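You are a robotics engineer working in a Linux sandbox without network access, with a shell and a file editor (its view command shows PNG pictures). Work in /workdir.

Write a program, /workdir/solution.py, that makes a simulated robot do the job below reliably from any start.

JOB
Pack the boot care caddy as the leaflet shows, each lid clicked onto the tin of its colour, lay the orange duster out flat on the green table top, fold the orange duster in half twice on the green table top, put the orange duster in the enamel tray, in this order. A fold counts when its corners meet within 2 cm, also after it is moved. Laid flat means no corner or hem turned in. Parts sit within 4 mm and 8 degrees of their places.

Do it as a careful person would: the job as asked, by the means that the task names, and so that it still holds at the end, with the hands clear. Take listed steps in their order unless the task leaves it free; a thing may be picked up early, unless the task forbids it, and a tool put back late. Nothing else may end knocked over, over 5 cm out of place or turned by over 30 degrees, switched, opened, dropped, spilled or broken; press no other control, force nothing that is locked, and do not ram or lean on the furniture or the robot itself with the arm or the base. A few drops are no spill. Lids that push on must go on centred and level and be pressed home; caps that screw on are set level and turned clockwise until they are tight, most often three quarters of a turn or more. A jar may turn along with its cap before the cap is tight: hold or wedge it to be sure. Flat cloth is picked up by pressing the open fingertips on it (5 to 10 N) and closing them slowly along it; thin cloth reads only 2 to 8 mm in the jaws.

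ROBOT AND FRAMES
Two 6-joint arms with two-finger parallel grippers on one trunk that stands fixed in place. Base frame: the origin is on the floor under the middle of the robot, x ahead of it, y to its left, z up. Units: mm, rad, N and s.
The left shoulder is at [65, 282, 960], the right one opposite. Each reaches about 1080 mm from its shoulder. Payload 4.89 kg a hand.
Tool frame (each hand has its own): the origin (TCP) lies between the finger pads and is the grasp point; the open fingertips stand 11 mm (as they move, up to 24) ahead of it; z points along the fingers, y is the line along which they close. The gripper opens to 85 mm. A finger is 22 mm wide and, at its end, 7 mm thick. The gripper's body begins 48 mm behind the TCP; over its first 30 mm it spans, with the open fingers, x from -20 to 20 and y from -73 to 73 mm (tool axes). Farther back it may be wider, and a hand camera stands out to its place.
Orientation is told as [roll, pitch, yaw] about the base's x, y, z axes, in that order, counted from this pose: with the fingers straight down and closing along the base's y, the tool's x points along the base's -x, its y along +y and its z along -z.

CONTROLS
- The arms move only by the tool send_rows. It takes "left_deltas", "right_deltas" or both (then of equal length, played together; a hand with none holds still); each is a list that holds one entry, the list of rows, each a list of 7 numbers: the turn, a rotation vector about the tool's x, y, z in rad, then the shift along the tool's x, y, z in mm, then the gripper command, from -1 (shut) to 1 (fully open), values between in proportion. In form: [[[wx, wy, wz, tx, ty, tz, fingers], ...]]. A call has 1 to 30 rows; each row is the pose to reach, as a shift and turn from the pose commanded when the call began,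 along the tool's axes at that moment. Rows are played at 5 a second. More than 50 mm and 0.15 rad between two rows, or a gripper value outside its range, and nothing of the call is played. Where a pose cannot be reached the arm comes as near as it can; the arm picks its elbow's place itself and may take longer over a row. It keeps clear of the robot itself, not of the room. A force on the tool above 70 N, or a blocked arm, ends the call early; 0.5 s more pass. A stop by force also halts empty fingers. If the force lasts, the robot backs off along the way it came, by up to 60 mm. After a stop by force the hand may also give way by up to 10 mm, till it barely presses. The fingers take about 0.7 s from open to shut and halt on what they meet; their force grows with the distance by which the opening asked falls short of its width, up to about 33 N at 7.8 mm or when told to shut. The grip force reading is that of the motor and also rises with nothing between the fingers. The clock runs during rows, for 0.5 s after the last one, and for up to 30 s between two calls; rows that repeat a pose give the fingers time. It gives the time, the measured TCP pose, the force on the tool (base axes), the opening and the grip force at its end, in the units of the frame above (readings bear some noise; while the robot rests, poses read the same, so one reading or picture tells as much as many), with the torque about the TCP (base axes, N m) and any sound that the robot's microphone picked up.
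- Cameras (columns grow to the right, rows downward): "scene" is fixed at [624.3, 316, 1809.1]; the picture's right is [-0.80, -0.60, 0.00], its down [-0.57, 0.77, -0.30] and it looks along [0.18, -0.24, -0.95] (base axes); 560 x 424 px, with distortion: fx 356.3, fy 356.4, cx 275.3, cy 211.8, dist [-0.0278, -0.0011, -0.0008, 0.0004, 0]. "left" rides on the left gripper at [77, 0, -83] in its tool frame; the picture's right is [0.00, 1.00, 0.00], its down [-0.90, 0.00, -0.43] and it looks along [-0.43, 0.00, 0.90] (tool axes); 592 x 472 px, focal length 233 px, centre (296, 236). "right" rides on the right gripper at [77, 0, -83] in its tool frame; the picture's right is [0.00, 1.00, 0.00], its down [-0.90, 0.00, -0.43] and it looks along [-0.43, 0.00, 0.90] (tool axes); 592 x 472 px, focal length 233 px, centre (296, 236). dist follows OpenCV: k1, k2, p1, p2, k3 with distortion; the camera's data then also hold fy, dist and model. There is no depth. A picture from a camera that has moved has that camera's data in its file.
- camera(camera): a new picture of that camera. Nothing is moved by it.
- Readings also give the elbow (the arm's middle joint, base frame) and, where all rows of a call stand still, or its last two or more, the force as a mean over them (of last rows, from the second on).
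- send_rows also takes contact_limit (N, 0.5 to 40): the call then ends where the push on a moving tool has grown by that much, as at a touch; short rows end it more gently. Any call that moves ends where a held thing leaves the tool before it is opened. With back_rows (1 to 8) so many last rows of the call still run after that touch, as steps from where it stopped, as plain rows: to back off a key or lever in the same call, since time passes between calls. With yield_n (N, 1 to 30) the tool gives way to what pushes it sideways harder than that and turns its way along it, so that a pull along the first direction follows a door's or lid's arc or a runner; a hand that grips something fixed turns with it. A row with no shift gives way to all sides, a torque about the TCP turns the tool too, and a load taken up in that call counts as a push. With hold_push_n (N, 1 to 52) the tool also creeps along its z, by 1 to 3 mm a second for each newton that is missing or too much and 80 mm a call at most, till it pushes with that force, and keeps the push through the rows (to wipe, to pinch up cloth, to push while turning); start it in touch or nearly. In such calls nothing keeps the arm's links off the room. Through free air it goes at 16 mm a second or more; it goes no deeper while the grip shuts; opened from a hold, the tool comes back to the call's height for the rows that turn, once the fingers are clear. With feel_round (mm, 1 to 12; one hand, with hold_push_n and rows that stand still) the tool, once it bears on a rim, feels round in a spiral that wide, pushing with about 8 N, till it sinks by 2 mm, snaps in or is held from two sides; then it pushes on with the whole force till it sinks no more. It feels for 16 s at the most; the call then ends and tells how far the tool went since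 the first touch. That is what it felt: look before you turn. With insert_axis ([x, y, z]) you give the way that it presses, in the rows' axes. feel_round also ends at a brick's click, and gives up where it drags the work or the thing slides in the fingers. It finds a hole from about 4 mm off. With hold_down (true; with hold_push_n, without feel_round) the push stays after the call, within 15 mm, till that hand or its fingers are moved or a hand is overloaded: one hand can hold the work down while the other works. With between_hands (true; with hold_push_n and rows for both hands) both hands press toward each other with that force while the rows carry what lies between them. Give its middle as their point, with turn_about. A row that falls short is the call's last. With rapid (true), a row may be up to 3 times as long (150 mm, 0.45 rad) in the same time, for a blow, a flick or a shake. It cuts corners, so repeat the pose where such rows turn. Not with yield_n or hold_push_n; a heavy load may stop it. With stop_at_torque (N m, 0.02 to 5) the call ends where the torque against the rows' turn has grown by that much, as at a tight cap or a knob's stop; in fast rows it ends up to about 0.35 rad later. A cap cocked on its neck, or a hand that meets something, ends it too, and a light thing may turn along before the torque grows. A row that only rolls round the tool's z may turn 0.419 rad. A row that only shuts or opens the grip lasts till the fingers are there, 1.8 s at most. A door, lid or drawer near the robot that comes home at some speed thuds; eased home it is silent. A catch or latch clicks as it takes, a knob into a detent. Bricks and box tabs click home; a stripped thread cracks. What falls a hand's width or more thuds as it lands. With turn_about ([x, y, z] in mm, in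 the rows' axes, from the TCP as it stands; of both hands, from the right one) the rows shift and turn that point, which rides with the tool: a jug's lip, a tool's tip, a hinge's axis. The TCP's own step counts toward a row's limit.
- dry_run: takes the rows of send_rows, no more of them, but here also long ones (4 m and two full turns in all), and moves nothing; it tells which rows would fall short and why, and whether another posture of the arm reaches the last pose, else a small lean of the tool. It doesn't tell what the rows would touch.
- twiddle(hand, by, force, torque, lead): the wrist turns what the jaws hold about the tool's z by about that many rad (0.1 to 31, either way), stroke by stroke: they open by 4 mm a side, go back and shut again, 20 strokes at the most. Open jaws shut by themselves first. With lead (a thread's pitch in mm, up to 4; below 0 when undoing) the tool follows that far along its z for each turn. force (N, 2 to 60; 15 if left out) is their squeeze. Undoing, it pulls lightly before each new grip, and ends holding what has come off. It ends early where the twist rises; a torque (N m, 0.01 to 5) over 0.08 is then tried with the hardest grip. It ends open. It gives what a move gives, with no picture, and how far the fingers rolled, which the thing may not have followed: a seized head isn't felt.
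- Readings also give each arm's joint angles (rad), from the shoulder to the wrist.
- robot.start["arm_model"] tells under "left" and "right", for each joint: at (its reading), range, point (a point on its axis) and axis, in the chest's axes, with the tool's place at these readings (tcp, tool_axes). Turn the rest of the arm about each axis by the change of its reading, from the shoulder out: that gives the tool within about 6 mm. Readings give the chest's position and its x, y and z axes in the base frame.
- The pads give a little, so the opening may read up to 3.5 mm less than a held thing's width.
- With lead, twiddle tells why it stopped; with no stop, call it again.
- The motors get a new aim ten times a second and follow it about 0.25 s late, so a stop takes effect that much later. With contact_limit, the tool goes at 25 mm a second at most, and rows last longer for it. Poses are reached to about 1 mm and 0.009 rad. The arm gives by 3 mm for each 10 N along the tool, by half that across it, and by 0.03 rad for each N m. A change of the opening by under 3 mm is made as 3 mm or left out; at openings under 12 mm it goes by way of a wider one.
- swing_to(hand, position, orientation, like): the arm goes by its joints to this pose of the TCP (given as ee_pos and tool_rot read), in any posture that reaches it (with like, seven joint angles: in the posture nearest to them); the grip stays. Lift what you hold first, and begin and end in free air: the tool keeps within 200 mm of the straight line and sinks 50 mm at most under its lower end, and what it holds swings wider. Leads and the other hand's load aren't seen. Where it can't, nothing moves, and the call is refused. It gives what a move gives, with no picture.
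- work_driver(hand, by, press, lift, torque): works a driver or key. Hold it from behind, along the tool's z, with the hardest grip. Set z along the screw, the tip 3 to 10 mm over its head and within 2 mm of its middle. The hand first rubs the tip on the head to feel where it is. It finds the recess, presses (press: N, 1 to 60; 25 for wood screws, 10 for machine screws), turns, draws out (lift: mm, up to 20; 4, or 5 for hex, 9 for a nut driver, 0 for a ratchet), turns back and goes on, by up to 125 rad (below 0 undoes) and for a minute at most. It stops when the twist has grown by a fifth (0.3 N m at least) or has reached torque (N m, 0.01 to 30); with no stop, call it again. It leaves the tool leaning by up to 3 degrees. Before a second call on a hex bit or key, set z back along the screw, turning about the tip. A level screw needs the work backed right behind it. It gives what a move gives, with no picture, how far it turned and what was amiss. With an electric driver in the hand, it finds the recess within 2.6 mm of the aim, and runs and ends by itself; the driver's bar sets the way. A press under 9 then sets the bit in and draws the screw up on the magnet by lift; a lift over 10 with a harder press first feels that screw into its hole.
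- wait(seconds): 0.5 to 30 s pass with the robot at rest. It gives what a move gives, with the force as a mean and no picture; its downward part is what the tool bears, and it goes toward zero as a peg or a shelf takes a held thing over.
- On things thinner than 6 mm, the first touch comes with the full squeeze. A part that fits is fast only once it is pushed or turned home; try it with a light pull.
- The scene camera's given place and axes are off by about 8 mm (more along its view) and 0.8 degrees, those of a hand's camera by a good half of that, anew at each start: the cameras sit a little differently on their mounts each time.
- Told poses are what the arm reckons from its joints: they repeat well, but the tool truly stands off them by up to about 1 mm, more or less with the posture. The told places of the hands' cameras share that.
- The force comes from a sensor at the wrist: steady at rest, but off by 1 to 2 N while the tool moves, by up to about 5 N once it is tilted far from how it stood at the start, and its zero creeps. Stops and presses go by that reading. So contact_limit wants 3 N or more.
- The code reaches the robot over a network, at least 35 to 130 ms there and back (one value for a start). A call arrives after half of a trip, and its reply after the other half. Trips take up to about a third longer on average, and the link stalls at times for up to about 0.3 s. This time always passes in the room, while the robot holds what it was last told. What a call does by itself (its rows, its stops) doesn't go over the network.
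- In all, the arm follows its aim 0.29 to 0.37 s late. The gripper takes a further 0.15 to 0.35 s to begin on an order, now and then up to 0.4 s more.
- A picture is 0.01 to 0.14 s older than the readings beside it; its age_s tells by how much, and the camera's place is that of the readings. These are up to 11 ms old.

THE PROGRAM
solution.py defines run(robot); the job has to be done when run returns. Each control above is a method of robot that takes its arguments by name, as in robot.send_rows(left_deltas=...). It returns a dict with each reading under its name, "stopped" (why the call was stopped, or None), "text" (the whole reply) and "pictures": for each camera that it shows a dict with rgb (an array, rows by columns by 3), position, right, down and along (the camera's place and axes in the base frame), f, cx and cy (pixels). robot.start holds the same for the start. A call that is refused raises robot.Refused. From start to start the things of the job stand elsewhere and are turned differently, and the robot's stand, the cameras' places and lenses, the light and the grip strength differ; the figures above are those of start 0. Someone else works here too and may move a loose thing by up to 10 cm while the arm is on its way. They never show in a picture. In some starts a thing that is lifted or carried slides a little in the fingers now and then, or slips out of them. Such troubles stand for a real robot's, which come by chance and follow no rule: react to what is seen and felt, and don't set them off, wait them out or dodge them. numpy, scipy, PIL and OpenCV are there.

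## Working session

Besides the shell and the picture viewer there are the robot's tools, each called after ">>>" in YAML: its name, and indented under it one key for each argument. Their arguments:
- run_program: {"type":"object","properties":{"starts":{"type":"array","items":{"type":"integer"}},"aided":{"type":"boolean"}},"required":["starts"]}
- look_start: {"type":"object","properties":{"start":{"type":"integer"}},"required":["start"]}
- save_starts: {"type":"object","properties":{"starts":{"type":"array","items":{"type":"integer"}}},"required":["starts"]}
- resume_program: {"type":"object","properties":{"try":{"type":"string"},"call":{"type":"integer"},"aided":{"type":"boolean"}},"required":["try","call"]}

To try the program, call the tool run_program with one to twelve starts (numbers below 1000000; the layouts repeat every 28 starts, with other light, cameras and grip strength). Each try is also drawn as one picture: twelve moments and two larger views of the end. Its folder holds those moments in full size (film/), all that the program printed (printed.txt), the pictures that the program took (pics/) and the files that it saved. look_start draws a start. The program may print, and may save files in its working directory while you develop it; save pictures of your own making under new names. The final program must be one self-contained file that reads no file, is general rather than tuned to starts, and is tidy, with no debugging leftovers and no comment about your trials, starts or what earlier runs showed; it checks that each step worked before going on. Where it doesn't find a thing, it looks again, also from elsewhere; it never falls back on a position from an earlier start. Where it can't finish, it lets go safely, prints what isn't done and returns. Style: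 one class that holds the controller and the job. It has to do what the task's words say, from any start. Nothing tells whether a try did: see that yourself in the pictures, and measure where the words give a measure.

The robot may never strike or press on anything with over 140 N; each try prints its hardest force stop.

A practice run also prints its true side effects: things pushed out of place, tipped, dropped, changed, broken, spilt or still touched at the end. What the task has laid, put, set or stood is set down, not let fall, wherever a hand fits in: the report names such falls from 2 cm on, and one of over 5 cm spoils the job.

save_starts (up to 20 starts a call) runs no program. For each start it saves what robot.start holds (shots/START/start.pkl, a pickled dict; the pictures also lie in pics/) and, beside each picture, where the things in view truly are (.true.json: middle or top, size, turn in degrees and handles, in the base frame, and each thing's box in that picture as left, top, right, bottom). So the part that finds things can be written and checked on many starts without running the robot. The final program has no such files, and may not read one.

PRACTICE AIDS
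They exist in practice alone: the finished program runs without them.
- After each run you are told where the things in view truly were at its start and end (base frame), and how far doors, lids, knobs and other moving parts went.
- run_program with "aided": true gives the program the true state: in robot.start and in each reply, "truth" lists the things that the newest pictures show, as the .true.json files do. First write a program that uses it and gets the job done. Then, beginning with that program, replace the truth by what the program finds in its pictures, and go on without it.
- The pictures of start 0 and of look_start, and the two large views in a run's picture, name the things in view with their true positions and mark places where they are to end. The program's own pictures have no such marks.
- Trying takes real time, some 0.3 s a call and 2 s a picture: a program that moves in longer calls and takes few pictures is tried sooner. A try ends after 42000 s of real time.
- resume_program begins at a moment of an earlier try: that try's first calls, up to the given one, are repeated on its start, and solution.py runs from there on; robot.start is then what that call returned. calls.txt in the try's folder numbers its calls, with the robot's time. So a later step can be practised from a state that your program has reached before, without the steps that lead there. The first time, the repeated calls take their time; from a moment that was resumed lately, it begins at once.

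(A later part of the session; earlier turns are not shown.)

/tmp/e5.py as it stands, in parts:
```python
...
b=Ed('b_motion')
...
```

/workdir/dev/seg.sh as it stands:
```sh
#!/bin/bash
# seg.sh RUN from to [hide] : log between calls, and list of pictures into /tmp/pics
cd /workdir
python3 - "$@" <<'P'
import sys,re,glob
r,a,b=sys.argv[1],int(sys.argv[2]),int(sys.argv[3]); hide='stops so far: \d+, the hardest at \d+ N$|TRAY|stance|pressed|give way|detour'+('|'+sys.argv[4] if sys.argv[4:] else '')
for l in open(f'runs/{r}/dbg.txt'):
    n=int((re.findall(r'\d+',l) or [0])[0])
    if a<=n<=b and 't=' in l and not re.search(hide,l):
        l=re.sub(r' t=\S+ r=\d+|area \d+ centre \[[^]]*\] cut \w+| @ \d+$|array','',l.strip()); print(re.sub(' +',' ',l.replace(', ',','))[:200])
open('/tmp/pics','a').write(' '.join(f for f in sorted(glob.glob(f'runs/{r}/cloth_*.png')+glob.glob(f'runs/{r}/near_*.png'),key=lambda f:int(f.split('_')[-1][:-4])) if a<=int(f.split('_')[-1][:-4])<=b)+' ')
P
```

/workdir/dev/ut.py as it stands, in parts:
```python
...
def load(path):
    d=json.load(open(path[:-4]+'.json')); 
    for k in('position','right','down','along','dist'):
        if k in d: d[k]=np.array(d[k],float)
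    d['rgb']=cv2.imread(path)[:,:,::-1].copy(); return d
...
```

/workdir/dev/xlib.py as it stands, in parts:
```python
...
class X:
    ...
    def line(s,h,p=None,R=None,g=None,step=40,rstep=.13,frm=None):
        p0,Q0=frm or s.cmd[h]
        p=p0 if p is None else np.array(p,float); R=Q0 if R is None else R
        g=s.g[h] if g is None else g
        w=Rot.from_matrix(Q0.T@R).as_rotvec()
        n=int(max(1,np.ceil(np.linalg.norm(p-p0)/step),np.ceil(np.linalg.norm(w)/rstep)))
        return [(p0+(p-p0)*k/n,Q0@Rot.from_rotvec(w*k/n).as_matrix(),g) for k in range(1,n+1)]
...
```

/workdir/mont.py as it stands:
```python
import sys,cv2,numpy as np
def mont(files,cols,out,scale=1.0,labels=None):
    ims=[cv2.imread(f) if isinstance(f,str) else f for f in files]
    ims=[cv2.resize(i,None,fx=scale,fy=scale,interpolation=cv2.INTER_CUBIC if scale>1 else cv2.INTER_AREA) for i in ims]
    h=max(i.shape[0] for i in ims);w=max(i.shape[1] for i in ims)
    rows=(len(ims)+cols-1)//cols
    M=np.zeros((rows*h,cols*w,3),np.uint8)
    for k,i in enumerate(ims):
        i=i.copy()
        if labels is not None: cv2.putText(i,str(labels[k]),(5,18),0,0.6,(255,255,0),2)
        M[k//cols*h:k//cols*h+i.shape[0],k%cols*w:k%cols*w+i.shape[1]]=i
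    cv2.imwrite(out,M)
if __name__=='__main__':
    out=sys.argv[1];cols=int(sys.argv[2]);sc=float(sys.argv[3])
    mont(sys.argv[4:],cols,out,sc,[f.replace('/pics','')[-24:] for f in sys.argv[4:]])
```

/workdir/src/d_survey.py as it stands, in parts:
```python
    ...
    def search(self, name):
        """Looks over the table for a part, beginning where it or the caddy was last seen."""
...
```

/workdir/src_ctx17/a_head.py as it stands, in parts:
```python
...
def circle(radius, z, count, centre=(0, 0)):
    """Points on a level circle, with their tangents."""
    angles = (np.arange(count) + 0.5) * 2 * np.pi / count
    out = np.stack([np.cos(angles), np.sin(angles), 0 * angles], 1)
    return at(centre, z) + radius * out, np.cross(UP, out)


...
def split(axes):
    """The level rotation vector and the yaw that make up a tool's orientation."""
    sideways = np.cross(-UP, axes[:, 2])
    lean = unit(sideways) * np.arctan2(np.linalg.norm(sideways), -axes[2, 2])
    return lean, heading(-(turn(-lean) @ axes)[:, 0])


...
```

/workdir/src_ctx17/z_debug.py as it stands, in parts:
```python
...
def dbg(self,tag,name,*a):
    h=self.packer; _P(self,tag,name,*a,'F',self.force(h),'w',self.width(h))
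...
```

View /workdir/v/a.png

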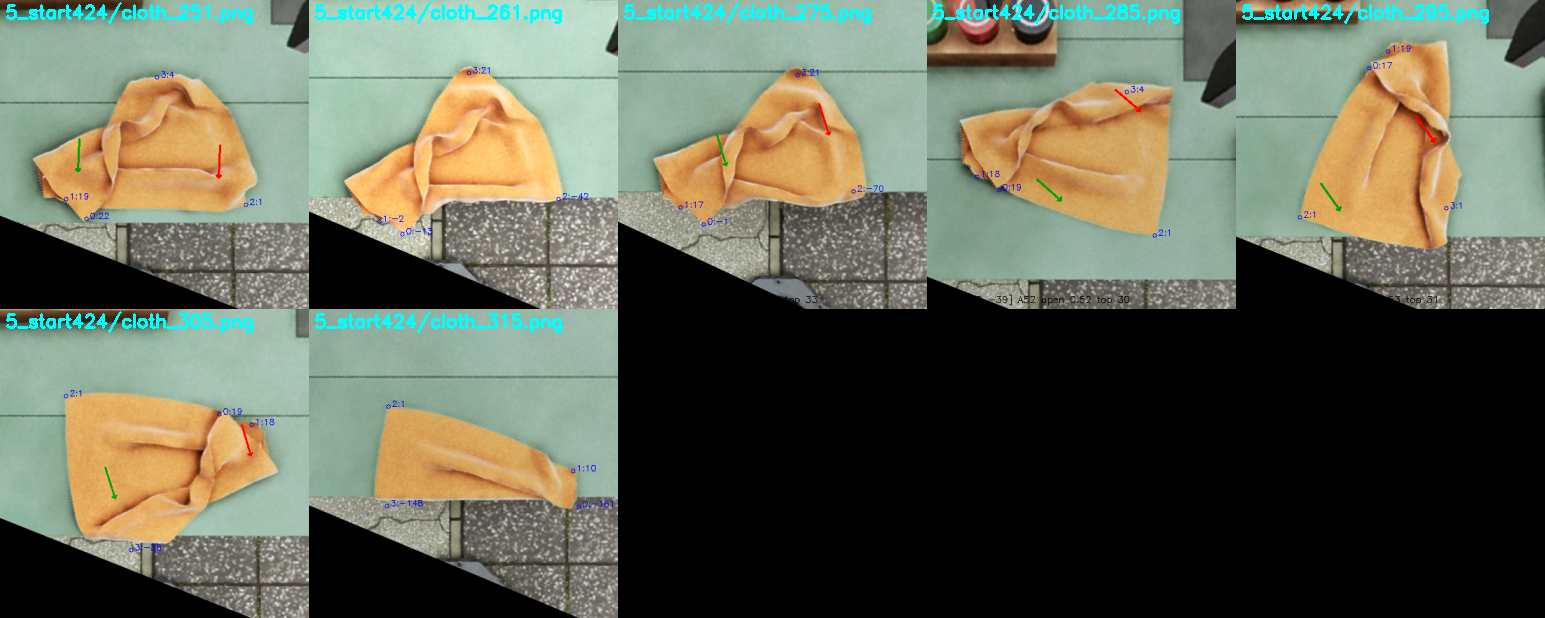

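```bash
cd /workdir; sed -n 622,792p src/f_cloth.py
```

```text
    @staticmethod
    def tips(seen, yaw):
        """The outermost points along the diagonals of a duster that lies square to a heading, counter-clockwise
        from the one to the right of that heading, and whether the outline is pointed there."""
        tips, pointed = [], []
        for angle in yaw + np.arange(-1, 6, 2) * np.pi / 4:
            out, beside = (seen.rim @ spin(angle)[:2, :2]).T
            tips.append(seen.rim[out.argmax()])
            pointed.append(np.ptp(beside[out > out.max() - 5]) < 31)
        return np.array(tips), pointed

    def hem(self, seen, facing):
        """The side of the duster that faces this way: its ends, whether it lies open from corner to corner, how much
        it lacks, where the duster's middle would be without that lack, and how likely it is turned over on top."""
        axes = spin(facing)[:2, :2]
        low, high = np.percentile(seen.rim @ axes, (7, 93), axis=0)
        points = np.linspace((low[0] + SHEET, low[1]), (low[0] + SHEET, high[1]), 25) @ axes.T
        lack = np.array([max(-depth_in(seen.rim, point), 0) for point in points])
        places = self.grid(seen.centre, 200, 2)
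        out, along = np.moveaxis(places @ axes, -1, 0)
        depth = np.interp(along, (points @ axes)[:, 1], lack)
        inside = cv2.fillPoly(np.zeros(out.shape, np.uint8), [((seen.rim - places[0, 0])[:, ::-1] / 2).astype(np.int32)], 1)
        band = ndimage.binary_erosion(inside, iterations=5) & (depth > 0.3 * lack.max()) & (low[0] + SHEET - out < 2 * depth + 25)
        shading = ndimage.gaussian_gradient_magnitude(self.plan_view(seen.view, places, TABLE + 2)[0][..., 2], 0.7) / 2
        tips, pointed = self.tips(seen, facing)
        length = np.linalg.norm(tips[0] - tips[1])
        return SimpleNamespace(facing=facing, ends=tips[:2], length=length, open=all(pointed[:2]) and length > 0.9 * SHEET,
                               flaw=np.ptp(lack) + lack.mean(), middle=points.mean(0) - SHEET / 2 * toward(facing),
                               on_top=ramp(np.percentile(np.append(shading[band], 0), 96), 0.025, 0.05))

    @staticmethod
    def on_cloth(seen, place):
        """A place, drawn toward the duster's middle until it lies well within the outline."""
        return next((spot for spot in np.linspace(place, seen.centre, 30) if depth_in(seen.rim, spot) > 22), seen.centre)

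    @staticmethod
    def slack(seen, places):
        """How far two hands that press on the open duster may draw apart before it is taut between them."""
        row = heading(places["left"] - places["right"])
        along, beside = ((seen.rim - places["right"]) @ spin(row)[:2, :2]).T
        width = np.ptp(along[abs(beside) < 5])
        return np.clip(SHEET + 2 - width, 0, 25) if width > 0.6 * SHEET else 0.0

    def turn_round(self, seen, middle, swing, force=5.0, axis=None):
        """Turns the duster about a middle where it has room for that, and takes that middle to the bench's.
        The hands press on an axis with this heading, if one is given."""
        bench = self.bench
        spots = bench.centre + patch((-66, 0), (-90, 90)) @ (bench.ahead, bench.aside)
        swept = np.concatenate([(seen.rim[::10] - middle) @ spin(-share * swing)[:2, :2] for share in np.linspace(0, 1, 9)])
        bare, clear = self.leeway(spots[:, None] + swept)
        across = bench.facing + np.pi / 2 - swing / 2
        row = toward(across if axis is None else snap(across, axis, 2))
        places = {hand: self.on_cloth(seen, seen.centre + side * 105 * row) for hand, side in SIDE.items()}
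        nearest = min((place - middle) @ spin(-share * swing)[:2, :2] @ bench.ahead for place in places.values() for share in (0, 1))
        spot = spots[np.argmin(np.maximum(12 - clear, 0) + 0.05 * np.maximum(-bare, 0)
                               + 0.1 * np.linalg.norm(spots - bench.centre, axis=1)
                               + 5 * np.maximum(18 - nearest - (spots - bench.edge) @ bench.ahead, 0))]
        self.P('detour', spot - bench.centre)  #DBG
        self.glide(places, middle, [(spot, 0.0), (spot, swing), (bench.centre, swing)], force)
        self.tried = [(facing + swing, method) for facing, method in self.tried]

    def draw_in(self, seen, frame, hem, wiping=False):
        """Slides the duster to the middle of the bench by its far side."""
        edge, ahead = self.bench.edge, self.bench.ahead
        places = {hand: self.on_cloth(seen, hem.middle + 85 * frame.ahead + side * (frame.width / 2 - 40) * frame.aside)
                  for hand, side in SIDE.items()}
        swing = wrap(heading(ahead) - frame.yaw)
        out = edge + (25 - min((place - hem.middle) @ frame.ahead for place in places.values())) * ahead
        self.glide(places, hem.middle, [(out, swing)] * 2 * wiping + [(self.bench.centre, swing)], apart=self.slack(seen, places))

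    def wipe(self, seen, frame, hem):
        """Slides most of the duster out over the table's edge and back, which unrolls what is tucked under it."""
        self.draw_in(seen, frame, hem, wiping=True)

    def turn_over(self, seen, frame, hem):
        """Lets the duster hang out from the ends of its near side and drags it back over the table's edge,
        upside down, which unrolls what was turned over on top."""
        bench, row, middle = self.bench, hem.ends[0] - hem.ends[1], hem.ends.mean(0)
        places = {hand: self.on_cloth(seen, middle + 60 * frame.ahead + side * 0.37 * row) for hand, side in SIDE.items()}
        self.glide(places, middle, [(bench.edge - 26 * bench.ahead, wrap(heading(bench.aside) - heading(row)))],
                   apart=self.slack(seen, places) * hem.open)
        self.duster = bench.centre - 40 * bench.ahead
        holds = self.raise_hem(self.see_duster(), 1, 6)
        self.lead(holds, (-38, 60, 0.1), (10, 28, 0), (185, 16, 0), (236, 12, -0.35), step=22, settle=1)
        self.dbg_peek(holds, 'flipped')  #DBG
        self.pinched.clear()
        self.lead(holds, (238, 12, -0.35), opening=14, settle=3)
        self.lead(holds, (262, 14, -0.2), (274, 40, 0), step=9)
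        self.lead(holds, (240, 140, 0), opening=60)

    def was_tried(self, facing, method):
        return any(method == used and abs(wrap(facing - faced)) < 0.8 for faced, used in self.tried)

    def remedies(self, seen):
        """The ways of working on the duster's flaws that have not been tried since it last grew:
        their promise, the side to turn to the robot, and the method."""
        hems = [self.hem(seen, facing) for facing in self.frame(seen).yaw + np.arange(4) * np.pi / 2]
        for index, hem in enumerate(hems):
            self.P(' side', round(np.degrees(wrap(hem.facing))), round(hem.flaw, 1), round(hem.on_top, 1), round(hem.length), hem.open)  #DBG
            if hem.flaw > 5 and not self.was_tried(hem.facing, self.wipe):
                yield hem.flaw * (1 - 0.4 * hem.on_top) * (0.3 if hem.open else 1), hem, self.wipe
            if hem.length > 0.65 * SHEET and sum(method == self.turn_over for _, method in self.tried) < 3:
                flaw = max(share * hems[index - step].flaw * (0.6 + 0.6 * hems[index - step].on_top)
                           for step, share in ((1, 0.7), (2, 1), (3, 0.7)))
                yield flaw * (1 if hem.open else 0.3 * (hem.length / SHEET) ** 4), hem, self.turn_over

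    def smooth(self, seen):
        """Applies the most promising remedy; tells whether one was left."""
        near = heading(-self.bench.ahead)
        if seen.area > self.largest + 0.015 * SHEET ** 2:
            self.largest, self.tried = seen.area, self.tried[-1:]
        ways = list(self.remedies(seen))
        if not ways:
            return False
        _, hem, method = max(ways, key=lambda way: way[0] / (1 + 0.3 * abs(wrap(near - way[1].facing))))
        self.tried = [way for way in self.tried if method == self.wipe or way[1] == method] + [(hem.facing, method)]
        for _ in range(3):
            swing = wrap(near - hem.facing)
            middle = hem.middle if method == self.wipe else self.hem(seen, hem.facing + np.pi).middle
            self.P('SMOOTH', method.__name__, round(np.degrees(wrap(hem.facing))), 'swing', round(np.degrees(swing)), self.bench.centre - hem.middle)  #DBG
            if abs(swing) < 0.35 and np.linalg.norm(self.bench.centre - middle) < 90:
                method(seen, self.frame(seen), hem)
                break
            swing = np.clip(swing, -1.7, 1.7)
            self.turn_round(seen, middle, swing)
            seen = self.see_duster()
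            if self.lies_flat(seen):
                break
            hem = self.hem(seen, snap(hem.facing + swing, self.frame(seen).yaw))
        return True

    def lies_flat(self, seen):
        """Tells whether the duster shows its full size and four pointed corners."""
        tips, pointed = self.tips(seen, self.frame(seen).yaw)
        side, diagonal = (np.linalg.norm(tips - np.roll(tips, step, 0), axis=1).min() for step in (1, 2))
        return all(pointed) and seen.area > 0.95 * SHEET ** 2 and side > 0.93 * SHEET and diagonal > 1.333 * SHEET

    def tauten(self, seen):
        """Draws the pleats out of the shortest hem of a duster whose corners all lie open; tells whether it did."""
        tips, pointed = self.tips(seen, self.frame(seen).yaw)
        ends = min(zip(tips, np.roll(tips, 1, 0)), key=lambda ends: np.linalg.norm(ends[0] - ends[1]))
        spots = sorted((end + 50 * unit(seen.centre - end) for end in ends), key=heading)
        places, middle = dict(zip(("right", "left"), spots)), np.mean(spots, 0)
        facing = heading(middle - seen.centre)
        if (not all(pointed) or seen.area < 0.93 * SHEET ** 2 or self.was_tried(facing, self.tauten)
                or min((spots - self.bench.edge) @ self.bench.ahead) < 20):
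            return False
        self.tried.append((facing, self.tauten))
        self.P('SMOOTH', 'tauten', round(np.degrees(facing)), 'swing', round(self.slack(seen, places)))  #DBG
        self.glide(places, middle, [(middle, 0.0)], 4.0, self.slack(seen, places) + 3)
        self.duster = seen.centre
        return True

    def square_up(self, seen):
        frame = self.frame(seen)
        self.turn_round(seen, frame.centre, wrap(heading(self.bench.ahead) - frame.yaw))

    def flatten(self, seen):
        frame, heaped = self.frame(seen), seen.area < (0.38 if len(self.tried) < 2 else 0.56) * SHEET ** 2
        if self.lies_flat(seen):
            self.square_up(seen)
        elif not heaped and self.misses < 3 and np.sum((seen.rim - self.bench.edge) @ self.bench.ahead < 0) > 120:
            self.draw_in(seen, frame, self.hem(seen, frame.yaw + np.pi))
        elif heaped or not (self.tauten(seen) or self.smooth(seen)):
            self.largest, self.tried = 0.0, []
            if self.take_hem(seen, next(self.lifts)):
                self.spread()

    # ---------------------------------------------------------------- folding

    def juts(self, seen):
```

```bash
cd /workdir; rm -f /tmp/pics; grep -h " TRAY" runs/095_start418/dbg.txt runs/095_start436/dbg.txt | sed "s/t=[^ ]* r=[0-9]*//; s/  */ /g" | cut -c1-90; dev/seg.sh 095_start418 405 441 "glided|present" 2>/dev/null | cut -c1-150; dev/seg.sh 095_start436 730 766 "glided|present" 2>/dev/null | cut -c1-150; python3 mont.py v/a.png 5 0.8 $(cat /tmp/pics)
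```

```text
156 TRAY 0.28 0.88 1.00 [956.7 315.3 740.7] -0 [957.0, 314.0, 752.0] 0.0
163 TRAY 0.25 0.86 1.00 [970.9 317.7 742.6] -1 [957.0, 314.0, 752.0] 0.0
163 TRAY 0.40 0.81 1.00 [967.3 306. 734.3] -1 [957.0, 314.0, 752.0] 0.0
163 TRAY 0.32 0.85 1.00 [959.8 327.8 741.7] -1 [957.0, 314.0, 752.0] 0.0
163 TRAY 0.25 0.86 1.00 [958. 315. 739.8] -1 [957.0, 314.0, 752.0] 0.0
163 TRAY 0.29 0.85 1.00 [957.8 315. 740.3] -1 [957.0, 314.0, 752.0] 0.0
163 TRAY 0.24 0.86 1.00 [957.9 315. 740. ] -0 [957.0, 314.0, 752.0] 0.0
484 TRAY 0.12 1.00 1.00 [956.5 315.3 741.1] -0 [957.0, 314.0, 752.0] 0.0
156 TRAY 0.12 1.00 1.00 [923. 227.4 740.7] 7 [923.0, 227.0, 752.0] 7.0
163 TRAY 0.15 1.00 1.00 [922.9 226.7 740.9] 7 [923.0, 227.0, 752.0] 7.0
163 TRAY 0.13 1.00 1.00 [922.9 227.7 740.8] 7 [923.0, 227.0, 752.0] 7.0
163 TRAY 0.15 1.00 1.00 [922.6 226.1 741.7] 7 [923.0, 227.0, 752.0] 7.0
163 TRAY 0.19 1.00 1.00 [924. 227.2 740. ] 7 [923.0, 227.0, 752.0] 7.0
163 TRAY 0.11 1.00 1.00 [923.8 227.4 739.6] 7 [923.0, 227.0, 752.0] 7.0
163 TRAY 0.15 1.00 1.00 [923.3 227.1 740.4] 7 [923.0, 227.0, 752.0] 7.0
809 TRAY 0.13 1.00 1.00 [923.4 227.4 740.6] 7 [924.0, 227.0, 752.0] 7.0
410 CLOTH open 0.99 top 754.0 [[686,437,742],[661,144,741],[379,164,741],[395,449,741]]
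410 frame 86.6 298 302 area 96.1 fill 0.961 [95. 88. 92. 99.] 479
410 ROUND done 1 open 0.99 top 14.0 pairs [283. 285. 291. 294. 405. 411.]
420 CLOTH open 0.98 top 748.0 [[684,410,742],[682,129,722],[393,118,734],[394,408,741]]
420 clasp {'left': ([405.7,133.8]),'right': ([672.8,136.3])} {'left': 1.15,'right': 1.25} 44
429 clasped left tip [406.1 134.7 741.7] F [-0.3 1.7 6.4] w 2.0 | right tip [673.3 135.9 740.7] F [-1.3 -0.9 1.3] w 1.6 |
433 CLOTH open 0.61 top 819.0 [[682,168,741],[686,269,816],[394,265,819],[400,187,767]]
434 CLOTH open 0.61 top 819.0 [[682,168,741],[686,269,816],[394,265,819],[400,187,767]]
434 shifts [([40.6,61.6]),([-4.7,56. ])]
441 CLOTH open 0.52 top 759.0 [[688,155,741],[702,174,741],[413,169,753],[398,182,757]]
441 frame 87.1 157 315 area 50.8 fill 0.927 [120. 120. 76. 93. 111.] 463
441 ROUND done 2 open 0.52 top 19.0 pairs [ 20. 24. 276. 289. 292. 305.]
733 CLOTH open 0.97 top 758.0 [[364,106,744],[637,103,758],[660,388,741],[373,397,741]]
735 CLOTH open 0.97 top 758.0 [[364,106,744],[637,103,758],[660,388,741],[373,397,741]]
735 frame 88.1 300 297 area 96.0 fill 0.968 [97. 99. 98. 91.] 471
735 ROUND done 1 open 0.97 top 18.0 pairs [273. 286. 287. 291. 396. 409.]
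745 CLOTH open 0.96 top 751.0 [[366,68,733],[646,70,751],[657,361,741],[367,360,741]]
745 clasp {'left': ([379. , 83.4]),'right': ([645. , 85.6])} {'left': 1.25,'right': 1.25} 44
754 clasped left tip [378.9 83.1 741.4] F [ 0.1 -2.5 -3.3] w 1.6 | right tip [644.5 86. 741.1] F [-1.3 1.4 1.7] w 1.9 |
758 CLOTH open 0.62 top 819.0 [[362,216,817],[656,217,818],[666,118,742],[374,109,745]]
759 CLOTH open 0.62 top 819.0 [[362,216,817],[656,217,818],[666,118,742],[374,109,745]]
759 shifts [([ 6.9,42.6]),([ 6.2,56.2])]
766 CLOTH open 0.51 top 756.0 [[372,107,747],[657,122,756],[666,118,742],[374,109,745]]
766 frame 92.1 151 304 area 49.5 fill 0.969 [89. 94. 85. 86.] 465
766 ROUND done 2 open 0.51 top 16.0 pairs [ 3. 17. 284. 286. 292. 294.]
```

View /workdir/v/a.png

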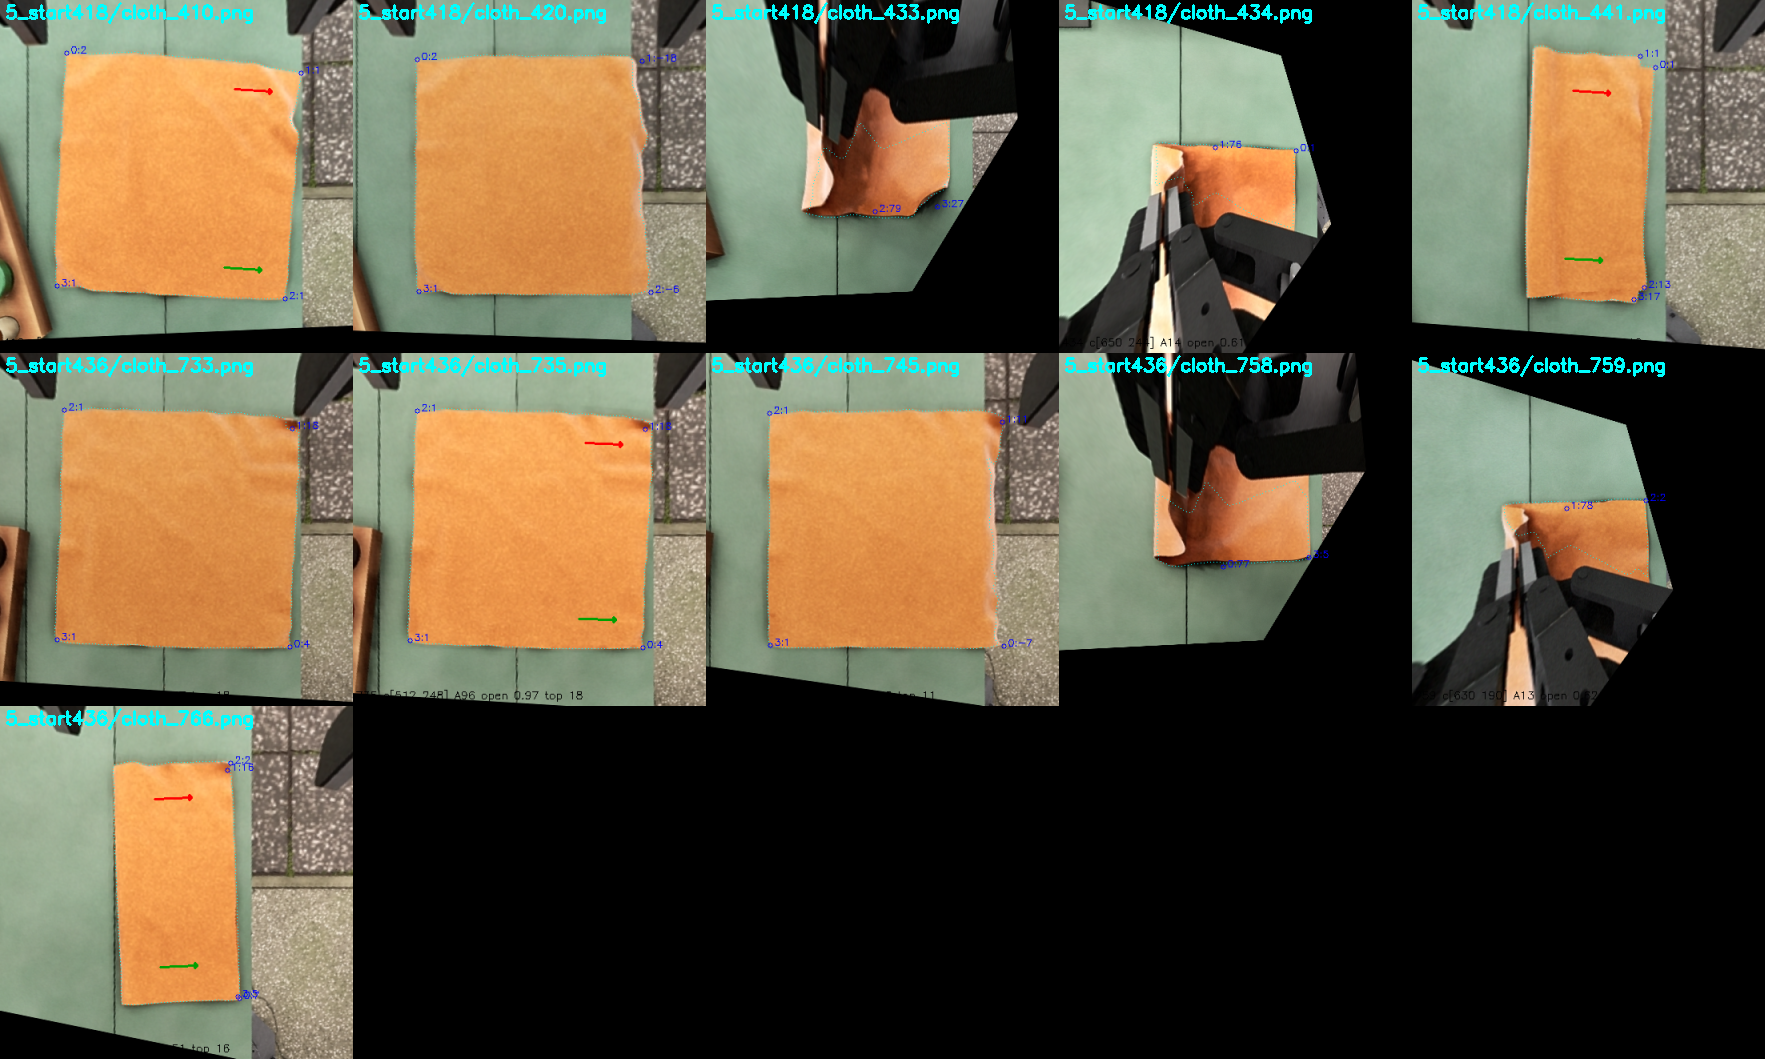

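```bash
cd /workdir; rm -f /tmp/pics; for s in "436 423 449" "436 485 511" "436 551 577" "329 664 692" "329 784 812"; do set -- $s; dev/seg.sh 095_start$1 $2 $3 "present|ROUND|TROUBLE| side" 2>/dev/null | cut -c1-150; done; python3 mont.py v/a.png 6 0.7 $(cat /tmp/pics)
```

```text
423 CLOTH open 0.99 top 756.0 [[363,399,745],[377,126,756],[655,100,741],[655,393,741]]
425 CLOTH open 0.99 top 756.0 [[363,399,745],[377,126,756],[655,100,741],[655,393,741]]
425 frame 89.6 303 299 area 97.0 fill 0.965 [125. 98. 89. 93.] 467
425 SMOOTH turn_over -90 swing 0 [ 0.7 -1.6]
431 glided left tip [402.5 123.4 740.9] F [2.1 2. 6.1] w 0.0 | right tip [616.6 125.1 740.4] F [0.3 1.4 4.1] w 0.0 |
435 CLOTH open 0.94 top 748.0 [[346,342,745],[376,68,727],[659,76,721],[637,357,741]]
435 clasp {'left': ([375.2, 83.3]),'right': ([643.1, 85.6])} {'left': 1.25,'right': 1.25} 44
444 clasped left tip [375.8 83. 741. ] F [ 0.1 -2.2 -4.2] w 0.0 | right tip [643.1 85.7 740.9] F [-0.9 1.6 0.9] w 8.4 |
449 CLOTH open 0.91 top 749.0 [[350,310,745],[420,68,696],[699,83,739],[637,365,741]]
449 frame 101.6 295 299 area 84.6 fill 0.863 [106. 86. 91. 92.] juts 461
485 CLOTH open 0.98 top 757.0 [[361,392,744],[382,116,757],[664,104,741],[655,394,741]]
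487 CLOTH open 0.98 top 757.0 [[361,392,744],[382,116,757],[664,104,741],[655,394,741]]
487 frame 91.1 300 301 area 96.5 fill 0.962 [112. 99. 88. 92.] 459
487 SMOOTH turn_over -89 swing -1 [-2.1 2.2]
493 glided left tip [405.8 124.4 741.1] F [1.2 1.7 3.1] w 0.0 | right tip [617.3 124.9 740.3] F [1.4 1.5 5.7] w 0.0 |
497 CLOTH open 0.94 top 748.0 [[352,349,745],[373,68,735],[657,77,717],[643,356,741]]
497 clasp {'left': ([376. , 83.3]),'right': ([642.1, 85.6])} {'left': 1.25,'right': 1.25} 44
506 clasped left tip [375.5 83.7 741.9] F [ 0.1 -3. -3.2] w 0.0 | right tip [641.7 85.8 741.1] F [-0.4 1.2 0.7] w 8.9 |
511 CLOTH open 0.92 top 749.0 [[355,317,745],[419,67,699],[699,81,738],[643,364,741]]
511 frame 99.6 290 303 area 85.0 fill 0.872 [109. 77. 90. 92.] juts 455
551 CLOTH open 0.97 top 757.0 [[360,393,745],[373,116,757],[659,100,741],[653,390,741]]
553 CLOTH open 0.97 top 757.0 [[360,393,745],[373,116,757],[659,100,741],[653,390,741]]
553 frame 90.1 299 302 area 96.9 fill 0.966 [111. 99. 89. 91.] 467
553 SMOOTH turn_over -90 swing 0 [2. 2.9]
559 glided left tip [401.7 123.7 740.3] F [0.1 2.4 6.1] w 0.0 | right tip [617.4 124.4 740.1] F [0.4 1.3 4.9] w 0.0 |
563 CLOTH open 0.94 top 748.0 [[353,349,745],[373,67,734],[657,79,715],[643,355,741]]
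563 clasp {'left': ([375.4, 83.3]),'right': ([642.1, 85.6])} {'left': 1.25,'right': 1.25} 44
572 clasped left tip [375.1 83.4 740.5] F [-0.1 -2.6 -3.6] w 0.0 | right tip [641.7 85.8 741.2] F [-0.3 1.3 1.5] w 1.6 |
577 CLOTH open 0.92 top 756.0 [[351,341,745],[399,65,728],[680,90,741],[643,355,741]]
577 frame 94.1 286 309 area 87.1 fill 0.887 [100. 92. 90. 93.] juts 457
666 CLOTH open 0.92 top 758.0 [[838,-141,741],[615,-151,741],[604,140,743],[895,136,741]]
666 frame 0.9 294 301 area 90.7 fill 0.922 [ 84. 92. 103. 93.] 395
666 SMOOTH turn_over -179 swing -1 [4.5 0.3]
672 glided left tip [625.2 107.8 740.6] F [ 1.8 -1.3 4.2] w 0.0 | right tip [ 625.3 -111.8 740.7] F [1. 0. 3.6] w 0.0 |
676 CLOTH open 0.88 top 764.0 [[799,-142,741],[589,-144,715],[570,145,724],[855,132,741]]
676 clasp {'left': ([585.2,132.6]),'right': ([ 584.8,-131.4])} {'left': 1.25,'right': 1.25} 44
685 clasped left tip [585.5 133. 741. ] F [0.2 2. 3.5] w 2.1 | right tip [ 584.2 -131.4 741.2] F [ 0. -0.8 -0.1] w 0.0 |
690 CLOTH open 0.89 top 764.0 [[799,-142,741],[589,-136,715],[569,150,734],[856,132,741]]
692 CLOTH open 0.89 top 764.0 [[799,-142,741],[589,-136,715],[569,150,734],[856,132,741]]
692 frame -3.1 289 297 area 85.2 fill 0.892 [ 95. 89. 103. 83.] juts 387
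784 CLOTH open 0.97 top 753.0 [[901,-143,741],[611,-149,741],[600,142,741],[888,140,741]]
786 CLOTH open 0.97 top 753.0 [[901,-143,741],[611,-149,741],[600,142,741],[888,140,741]]
786 frame 1.4 298 298 area 95.1 fill 0.963 [ 83. 92. 102. 91.] 394
786 SMOOTH turn_over -179 swing -2 [1.4 0.1]
792 glided left tip [626.2 108.6 740.4] F [ 1.5 -1.3 4.3] w 0.0 | right tip [ 625.1 -111.1 740.5] F [ 0.7 -0.3 5.3] w 0.0 |
796 CLOTH open 0.92 top 752.0 [[854,-150,741],[589,-143,715],[570,147,724],[856,133,741]]
796 clasp {'left': ([585.2,133.6]),'right': ([ 584.8,-130.5])} {'left': 1.25,'right': 1.25} 44
805 clasped left tip [585.5 132.9 742.3] F [-0.3 2.1 6.1] w 2.1 | right tip [ 584.7 -130.7 741.1] F [-0.1 -0.9 0.2] w 0.0 |
810 CLOTH open 0.92 top 752.0 [[854,-150,741],[589,-139,715],[568,147,730],[856,133,741]]
812 CLOTH open 0.92 top 752.0 [[854,-150,741],[589,-139,715],[568,147,730],[856,133,741]]
812 frame -1.6 292 297 area 88.2 fill 0.915 [ 95. 92. 101. 78.] juts 386
```

View /workdir/v/a.png

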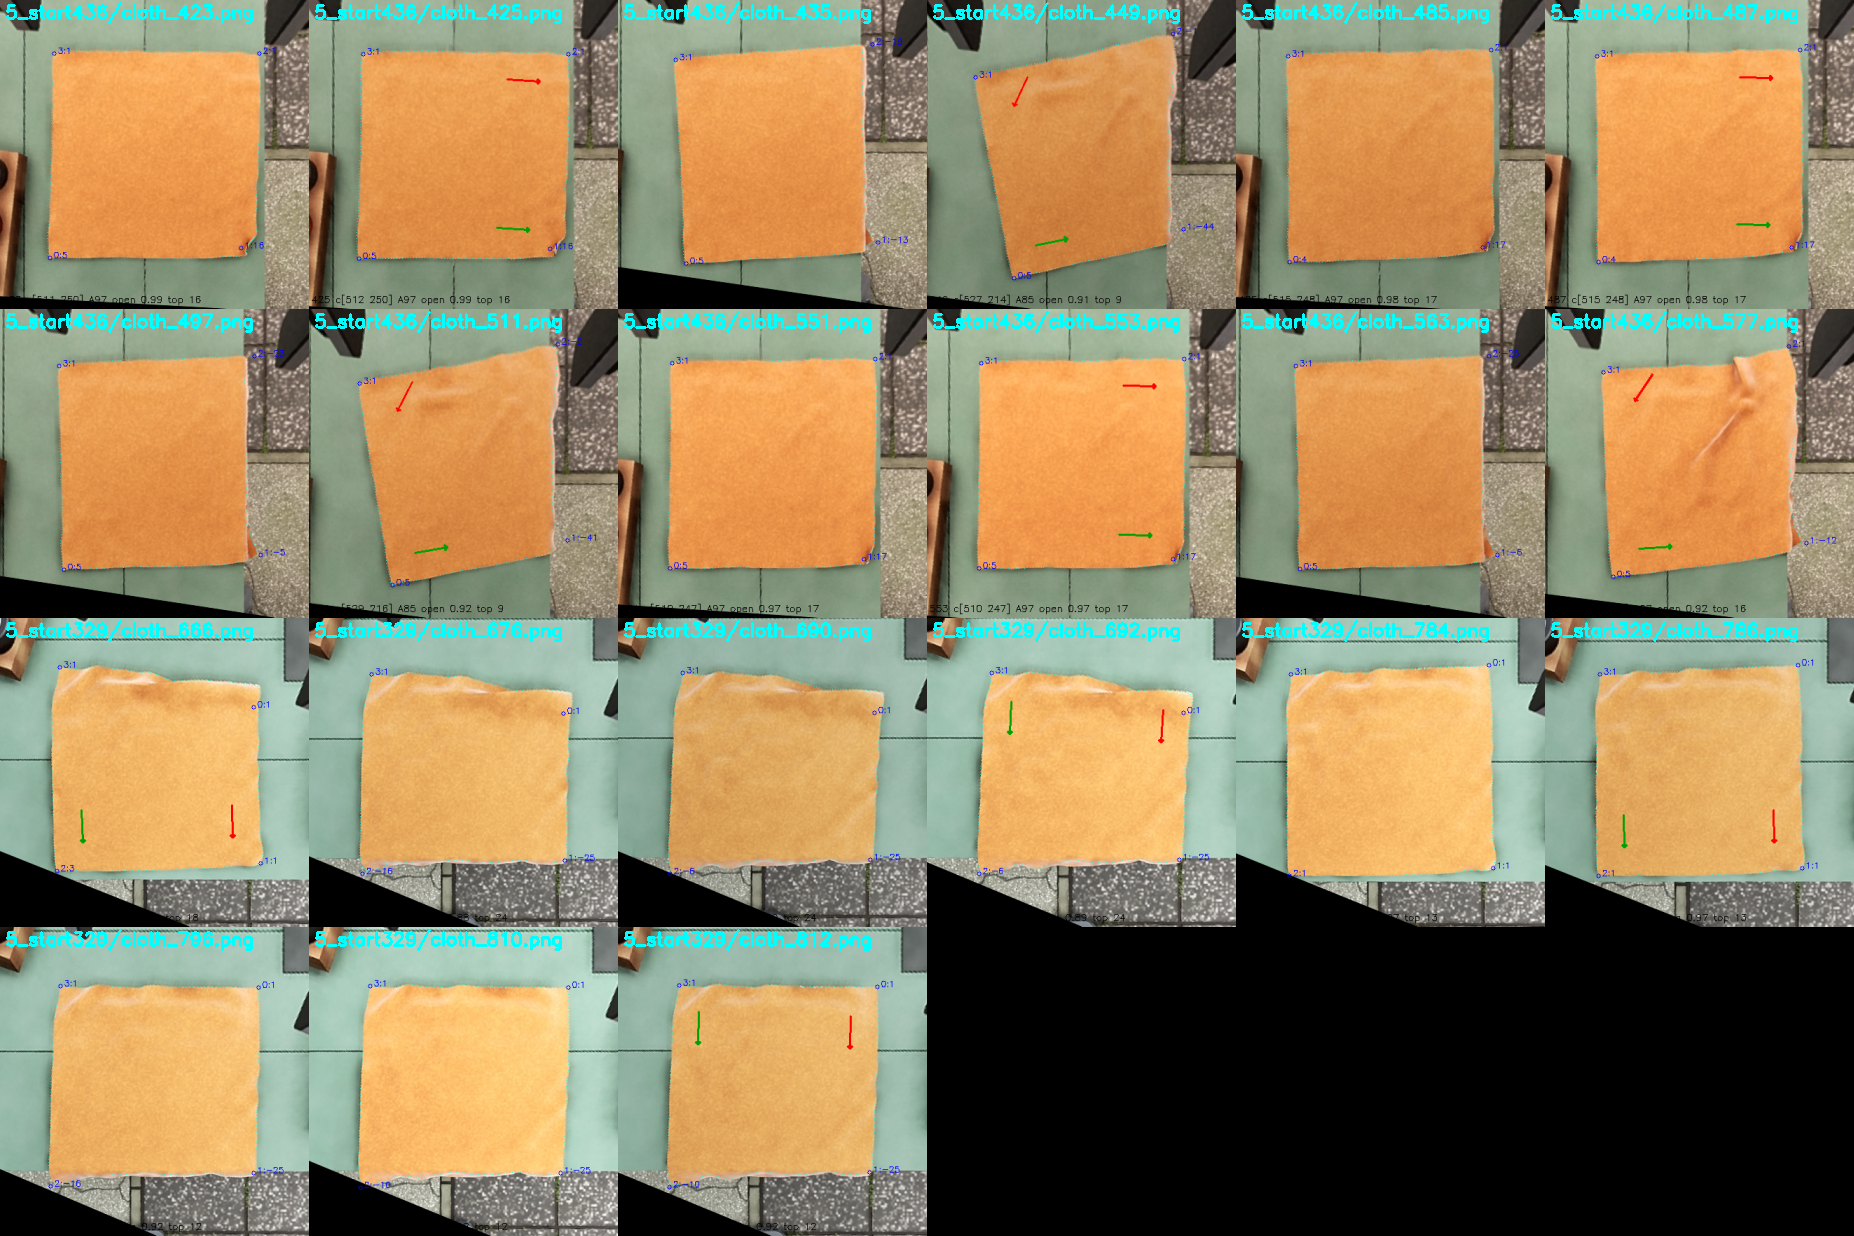

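```bash
cd /workdir; cat > dev/t77.py <<'E'
import re,glob,sys,numpy as np,pickle
import matplotlib; matplotlib.use('Agg'); import matplotlib.pyplot as P
E
python3 -c "import matplotlib" 2>&1 | tail -1; cat > dev/t77.py <<'E'
import re,glob,sys,numpy as np,pickle,cv2
rows=[]
for d in sorted(glob.glob('/workdir/runs/0[89]*/dbg.txt')+glob.glob('/workdir/runs/1*/dbg.txt')):
    if d.split('/')[-2]<sys.argv[1]: continue
    try: L=pickle.load(open(d[:-7]+'log.pkl','rb')); b=L[-1]['extra']['bench']
    except Exception: continue
    if not b: continue
    c=None; done=0
    for l in open(d):
        if ' CLOTH ' in l and '[[' in l: c=np.array(eval(re.search(r'\[\[.*\]\]',l)[0]),float); op=float(re.search(r'open (\S+)',l)[1])
        if 'ROUND' in l: done=int(l.split('done ')[1][0])
        if ' clasped ' in l and done<2:
            w=[float(x) for x in re.findall(r' w (\S+)',l)]
            q=np.c_[(c[:,:2]-b.edge)@np.transpose([b.ahead,b.aside]),c[:,2]-740]
            for k,s in enumerate((1,-1)):
                i=np.argmax(s*q[:,1]-q[:,0]-q[:,2]); far=q[np.argmax(s*q[:,1]+q[:,0])]
                rows.append((d.split('/')[-2],l.split()[0],done,k,-q[i,0],q[i,2],w[k],op,293-far[0]))
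im=np.full((700,700,3),255,np.uint8)
for v in range(-10,50,10): cv2.line(im,(150+v*10,0),(150+v*10,700),(220,)*3); cv2.putText(im,str(v),(150+v*10,15),0,.5,0)
for v in range(-50,20,10): cv2.line(im,(0,150-v*10),(700,150-v*10),(220,)*3); cv2.putText(im,str(v),(0,150-v*10),0,.5,0)
for r in rows:
    col=(0,0,255) if r[6]<.7 else (255,0,0) if r[6]>3.3 else (0,150,0)
    cv2.circle(im,(int(150+r[4]*10+np.random.randn()*2),int(150-r[5]*10+np.random.randn()*2)),4,col,-1 if r[2] else 1)
    if r[6]<.7 or r[6]>8: print(*r[:4],'out %.0f z %.0f w %.1f open %.2f jut %.0f'%r[4:])
cv2.imwrite('/workdir/v/a.png',im)
for dn in (0,1): print(dn,sum(r[2]==dn for r in rows),sum(r[2]==dn and r[6]<.7 for r in rows))
E
python3 dev/t77.py 085
```

```text
ModuleNotFoundError: No module named 'matplotlib'Traceback (most recent call last):
  File "/workdir/dev/t77.py", line 17, in <module>
    rows.append((d.split('/')[-2],l.split()[0],done,k,-q[i,0],q[i,2],w[k],op,293-far[0]))
                                                                     ~^^^
IndexError: list index out of range
```

View /workdir/v/a.png

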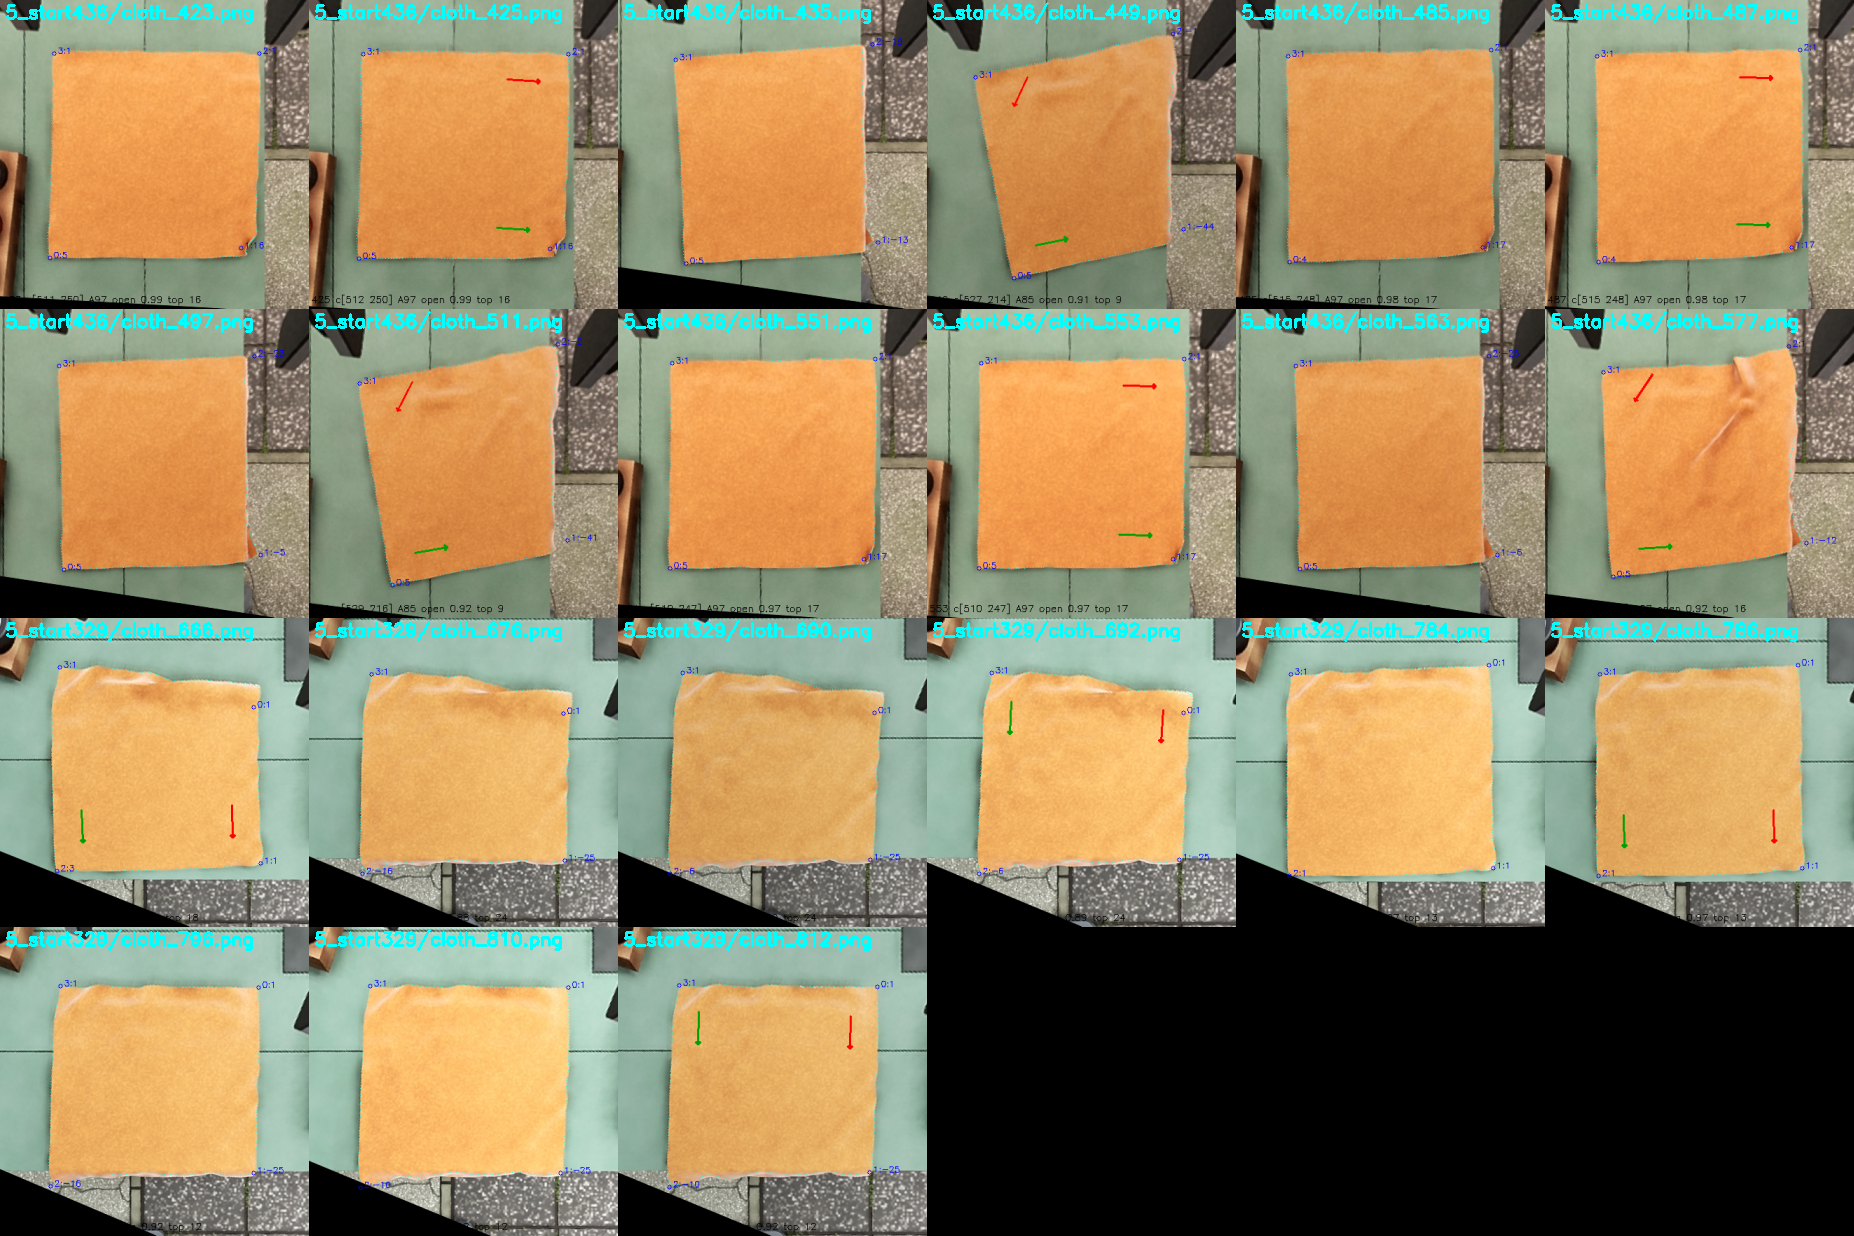

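```bash
cd /workdir; sed -i "s/if ' clasped ' in l and done<2:/if ' clasped ' in l and done<2 and l.count(' w ')==2:/" dev/t77.py; python3 dev/t77.py 085 && echo ok
```

```text
087_start368 321 0 0 out 12 z -26 w 8.5 open 0.52 jut 226
087_start368 321 0 1 out 17 z -23 w 0.0 open 0.52 jut 310
087_start380 230 0 0 out 13 z -114 w 0.0 open 0.62 jut 126
087_start380 230 0 1 out 16 z -112 w 0.0 open 0.62 jut 121
087_start395 230 0 0 out 16 z -76 w 0.0 open 0.72 jut 85
087_start395 230 0 1 out 18 z -69 w 0.0 open 0.72 jut 87
087_start398 270 0 0 out 17 z -23 w 10.8 open 0.70 jut 121
087_start398 270 0 1 out 29 z 10 w 0.0 open 0.70 jut 84
087_start398 304 0 1 out 28 z 10 w 0.0 open 0.86 jut 33
087_start398 338 0 1 out 26 z 8 w 0.0 open 0.92 jut 30
094_start400 241 0 0 out 15 z -16 w 0.0 open 0.92 jut 41
094_start400 241 0 1 out 13 z -24 w 8.6 open 0.92 jut 87
094_start405 506 0 1 out 23 z -12 w 0.0 open 0.88 jut 27
094_start408 343 0 0 out -8 z -71 w 0.0 open 0.80 jut 67
094_start408 343 0 1 out 7 z -59 w 0.0 open 0.80 jut 64
094_start408 367 0 0 out -11 z -100 w 0.0 open 0.70 jut 98
094_start408 367 0 1 out 6 z -88 w 0.0 open 0.70 jut 92
094_start410 307 0 0 out 12 z -23 w 10.0 open 0.61 jut 305
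094_start410 307 0 1 out 12 z -23 w 0.0 open 0.61 jut 127
094_start418 300 0 1 out 21 z -13 w 0.0 open 0.70 jut 154
094_start419 268 0 1 out 18 z -16 w 0.0 open 0.72 jut 133
095_start329 617 0 0 out 21 z 7 w 0.0 open 0.82 jut 29
095_start329 651 0 1 out 2 z -25 w 0.0 open 0.88 jut 94
095_start329 685 0 1 out 2 z -25 w 0.0 open 0.88 jut 85
095_start329 721 0 1 out 2 z -26 w 0.0 open 0.90 jut 79
095_start329 755 0 1 out 2 z -25 w 0.0 open 0.91 jut 39
095_start329 805 0 1 out 2 z -25 w 0.0 open 0.92 jut 30
095_start420 367 0 0 out 28 z -8 w 0.0 open 0.90 jut 43
095_start420 367 0 1 out 13 z -27 w 10.8 open 0.90 jut 62
095_start423 288 0 0 out 11 z -25 w 9.9 open 0.83 jut 51
095_start423 288 0 1 out 12 z -22 w 0.0 open 0.83 jut 103
095_start424 270 0 1 out 1 z -42 w 0.0 open 0.46 jut 114
095_start424 324 0 0 out 12 z -148 w 0.0 open 0.35 jut 163
095_start436 444 0 0 out 22 z -13 w 0.0 open 0.94 jut 41
095_start436 444 0 1 out 14 z -19 w 8.4 open 0.94 jut 26
095_start436 506 0 0 out 22 z -5 w 0.0 open 0.94 jut 34
095_start436 506 0 1 out 13 z -23 w 8.9 open 0.94 jut 27
095_start436 572 0 0 out 23 z -6 w 0.0 open 0.94 jut 34
0 110 30
1 68 0
ok
```

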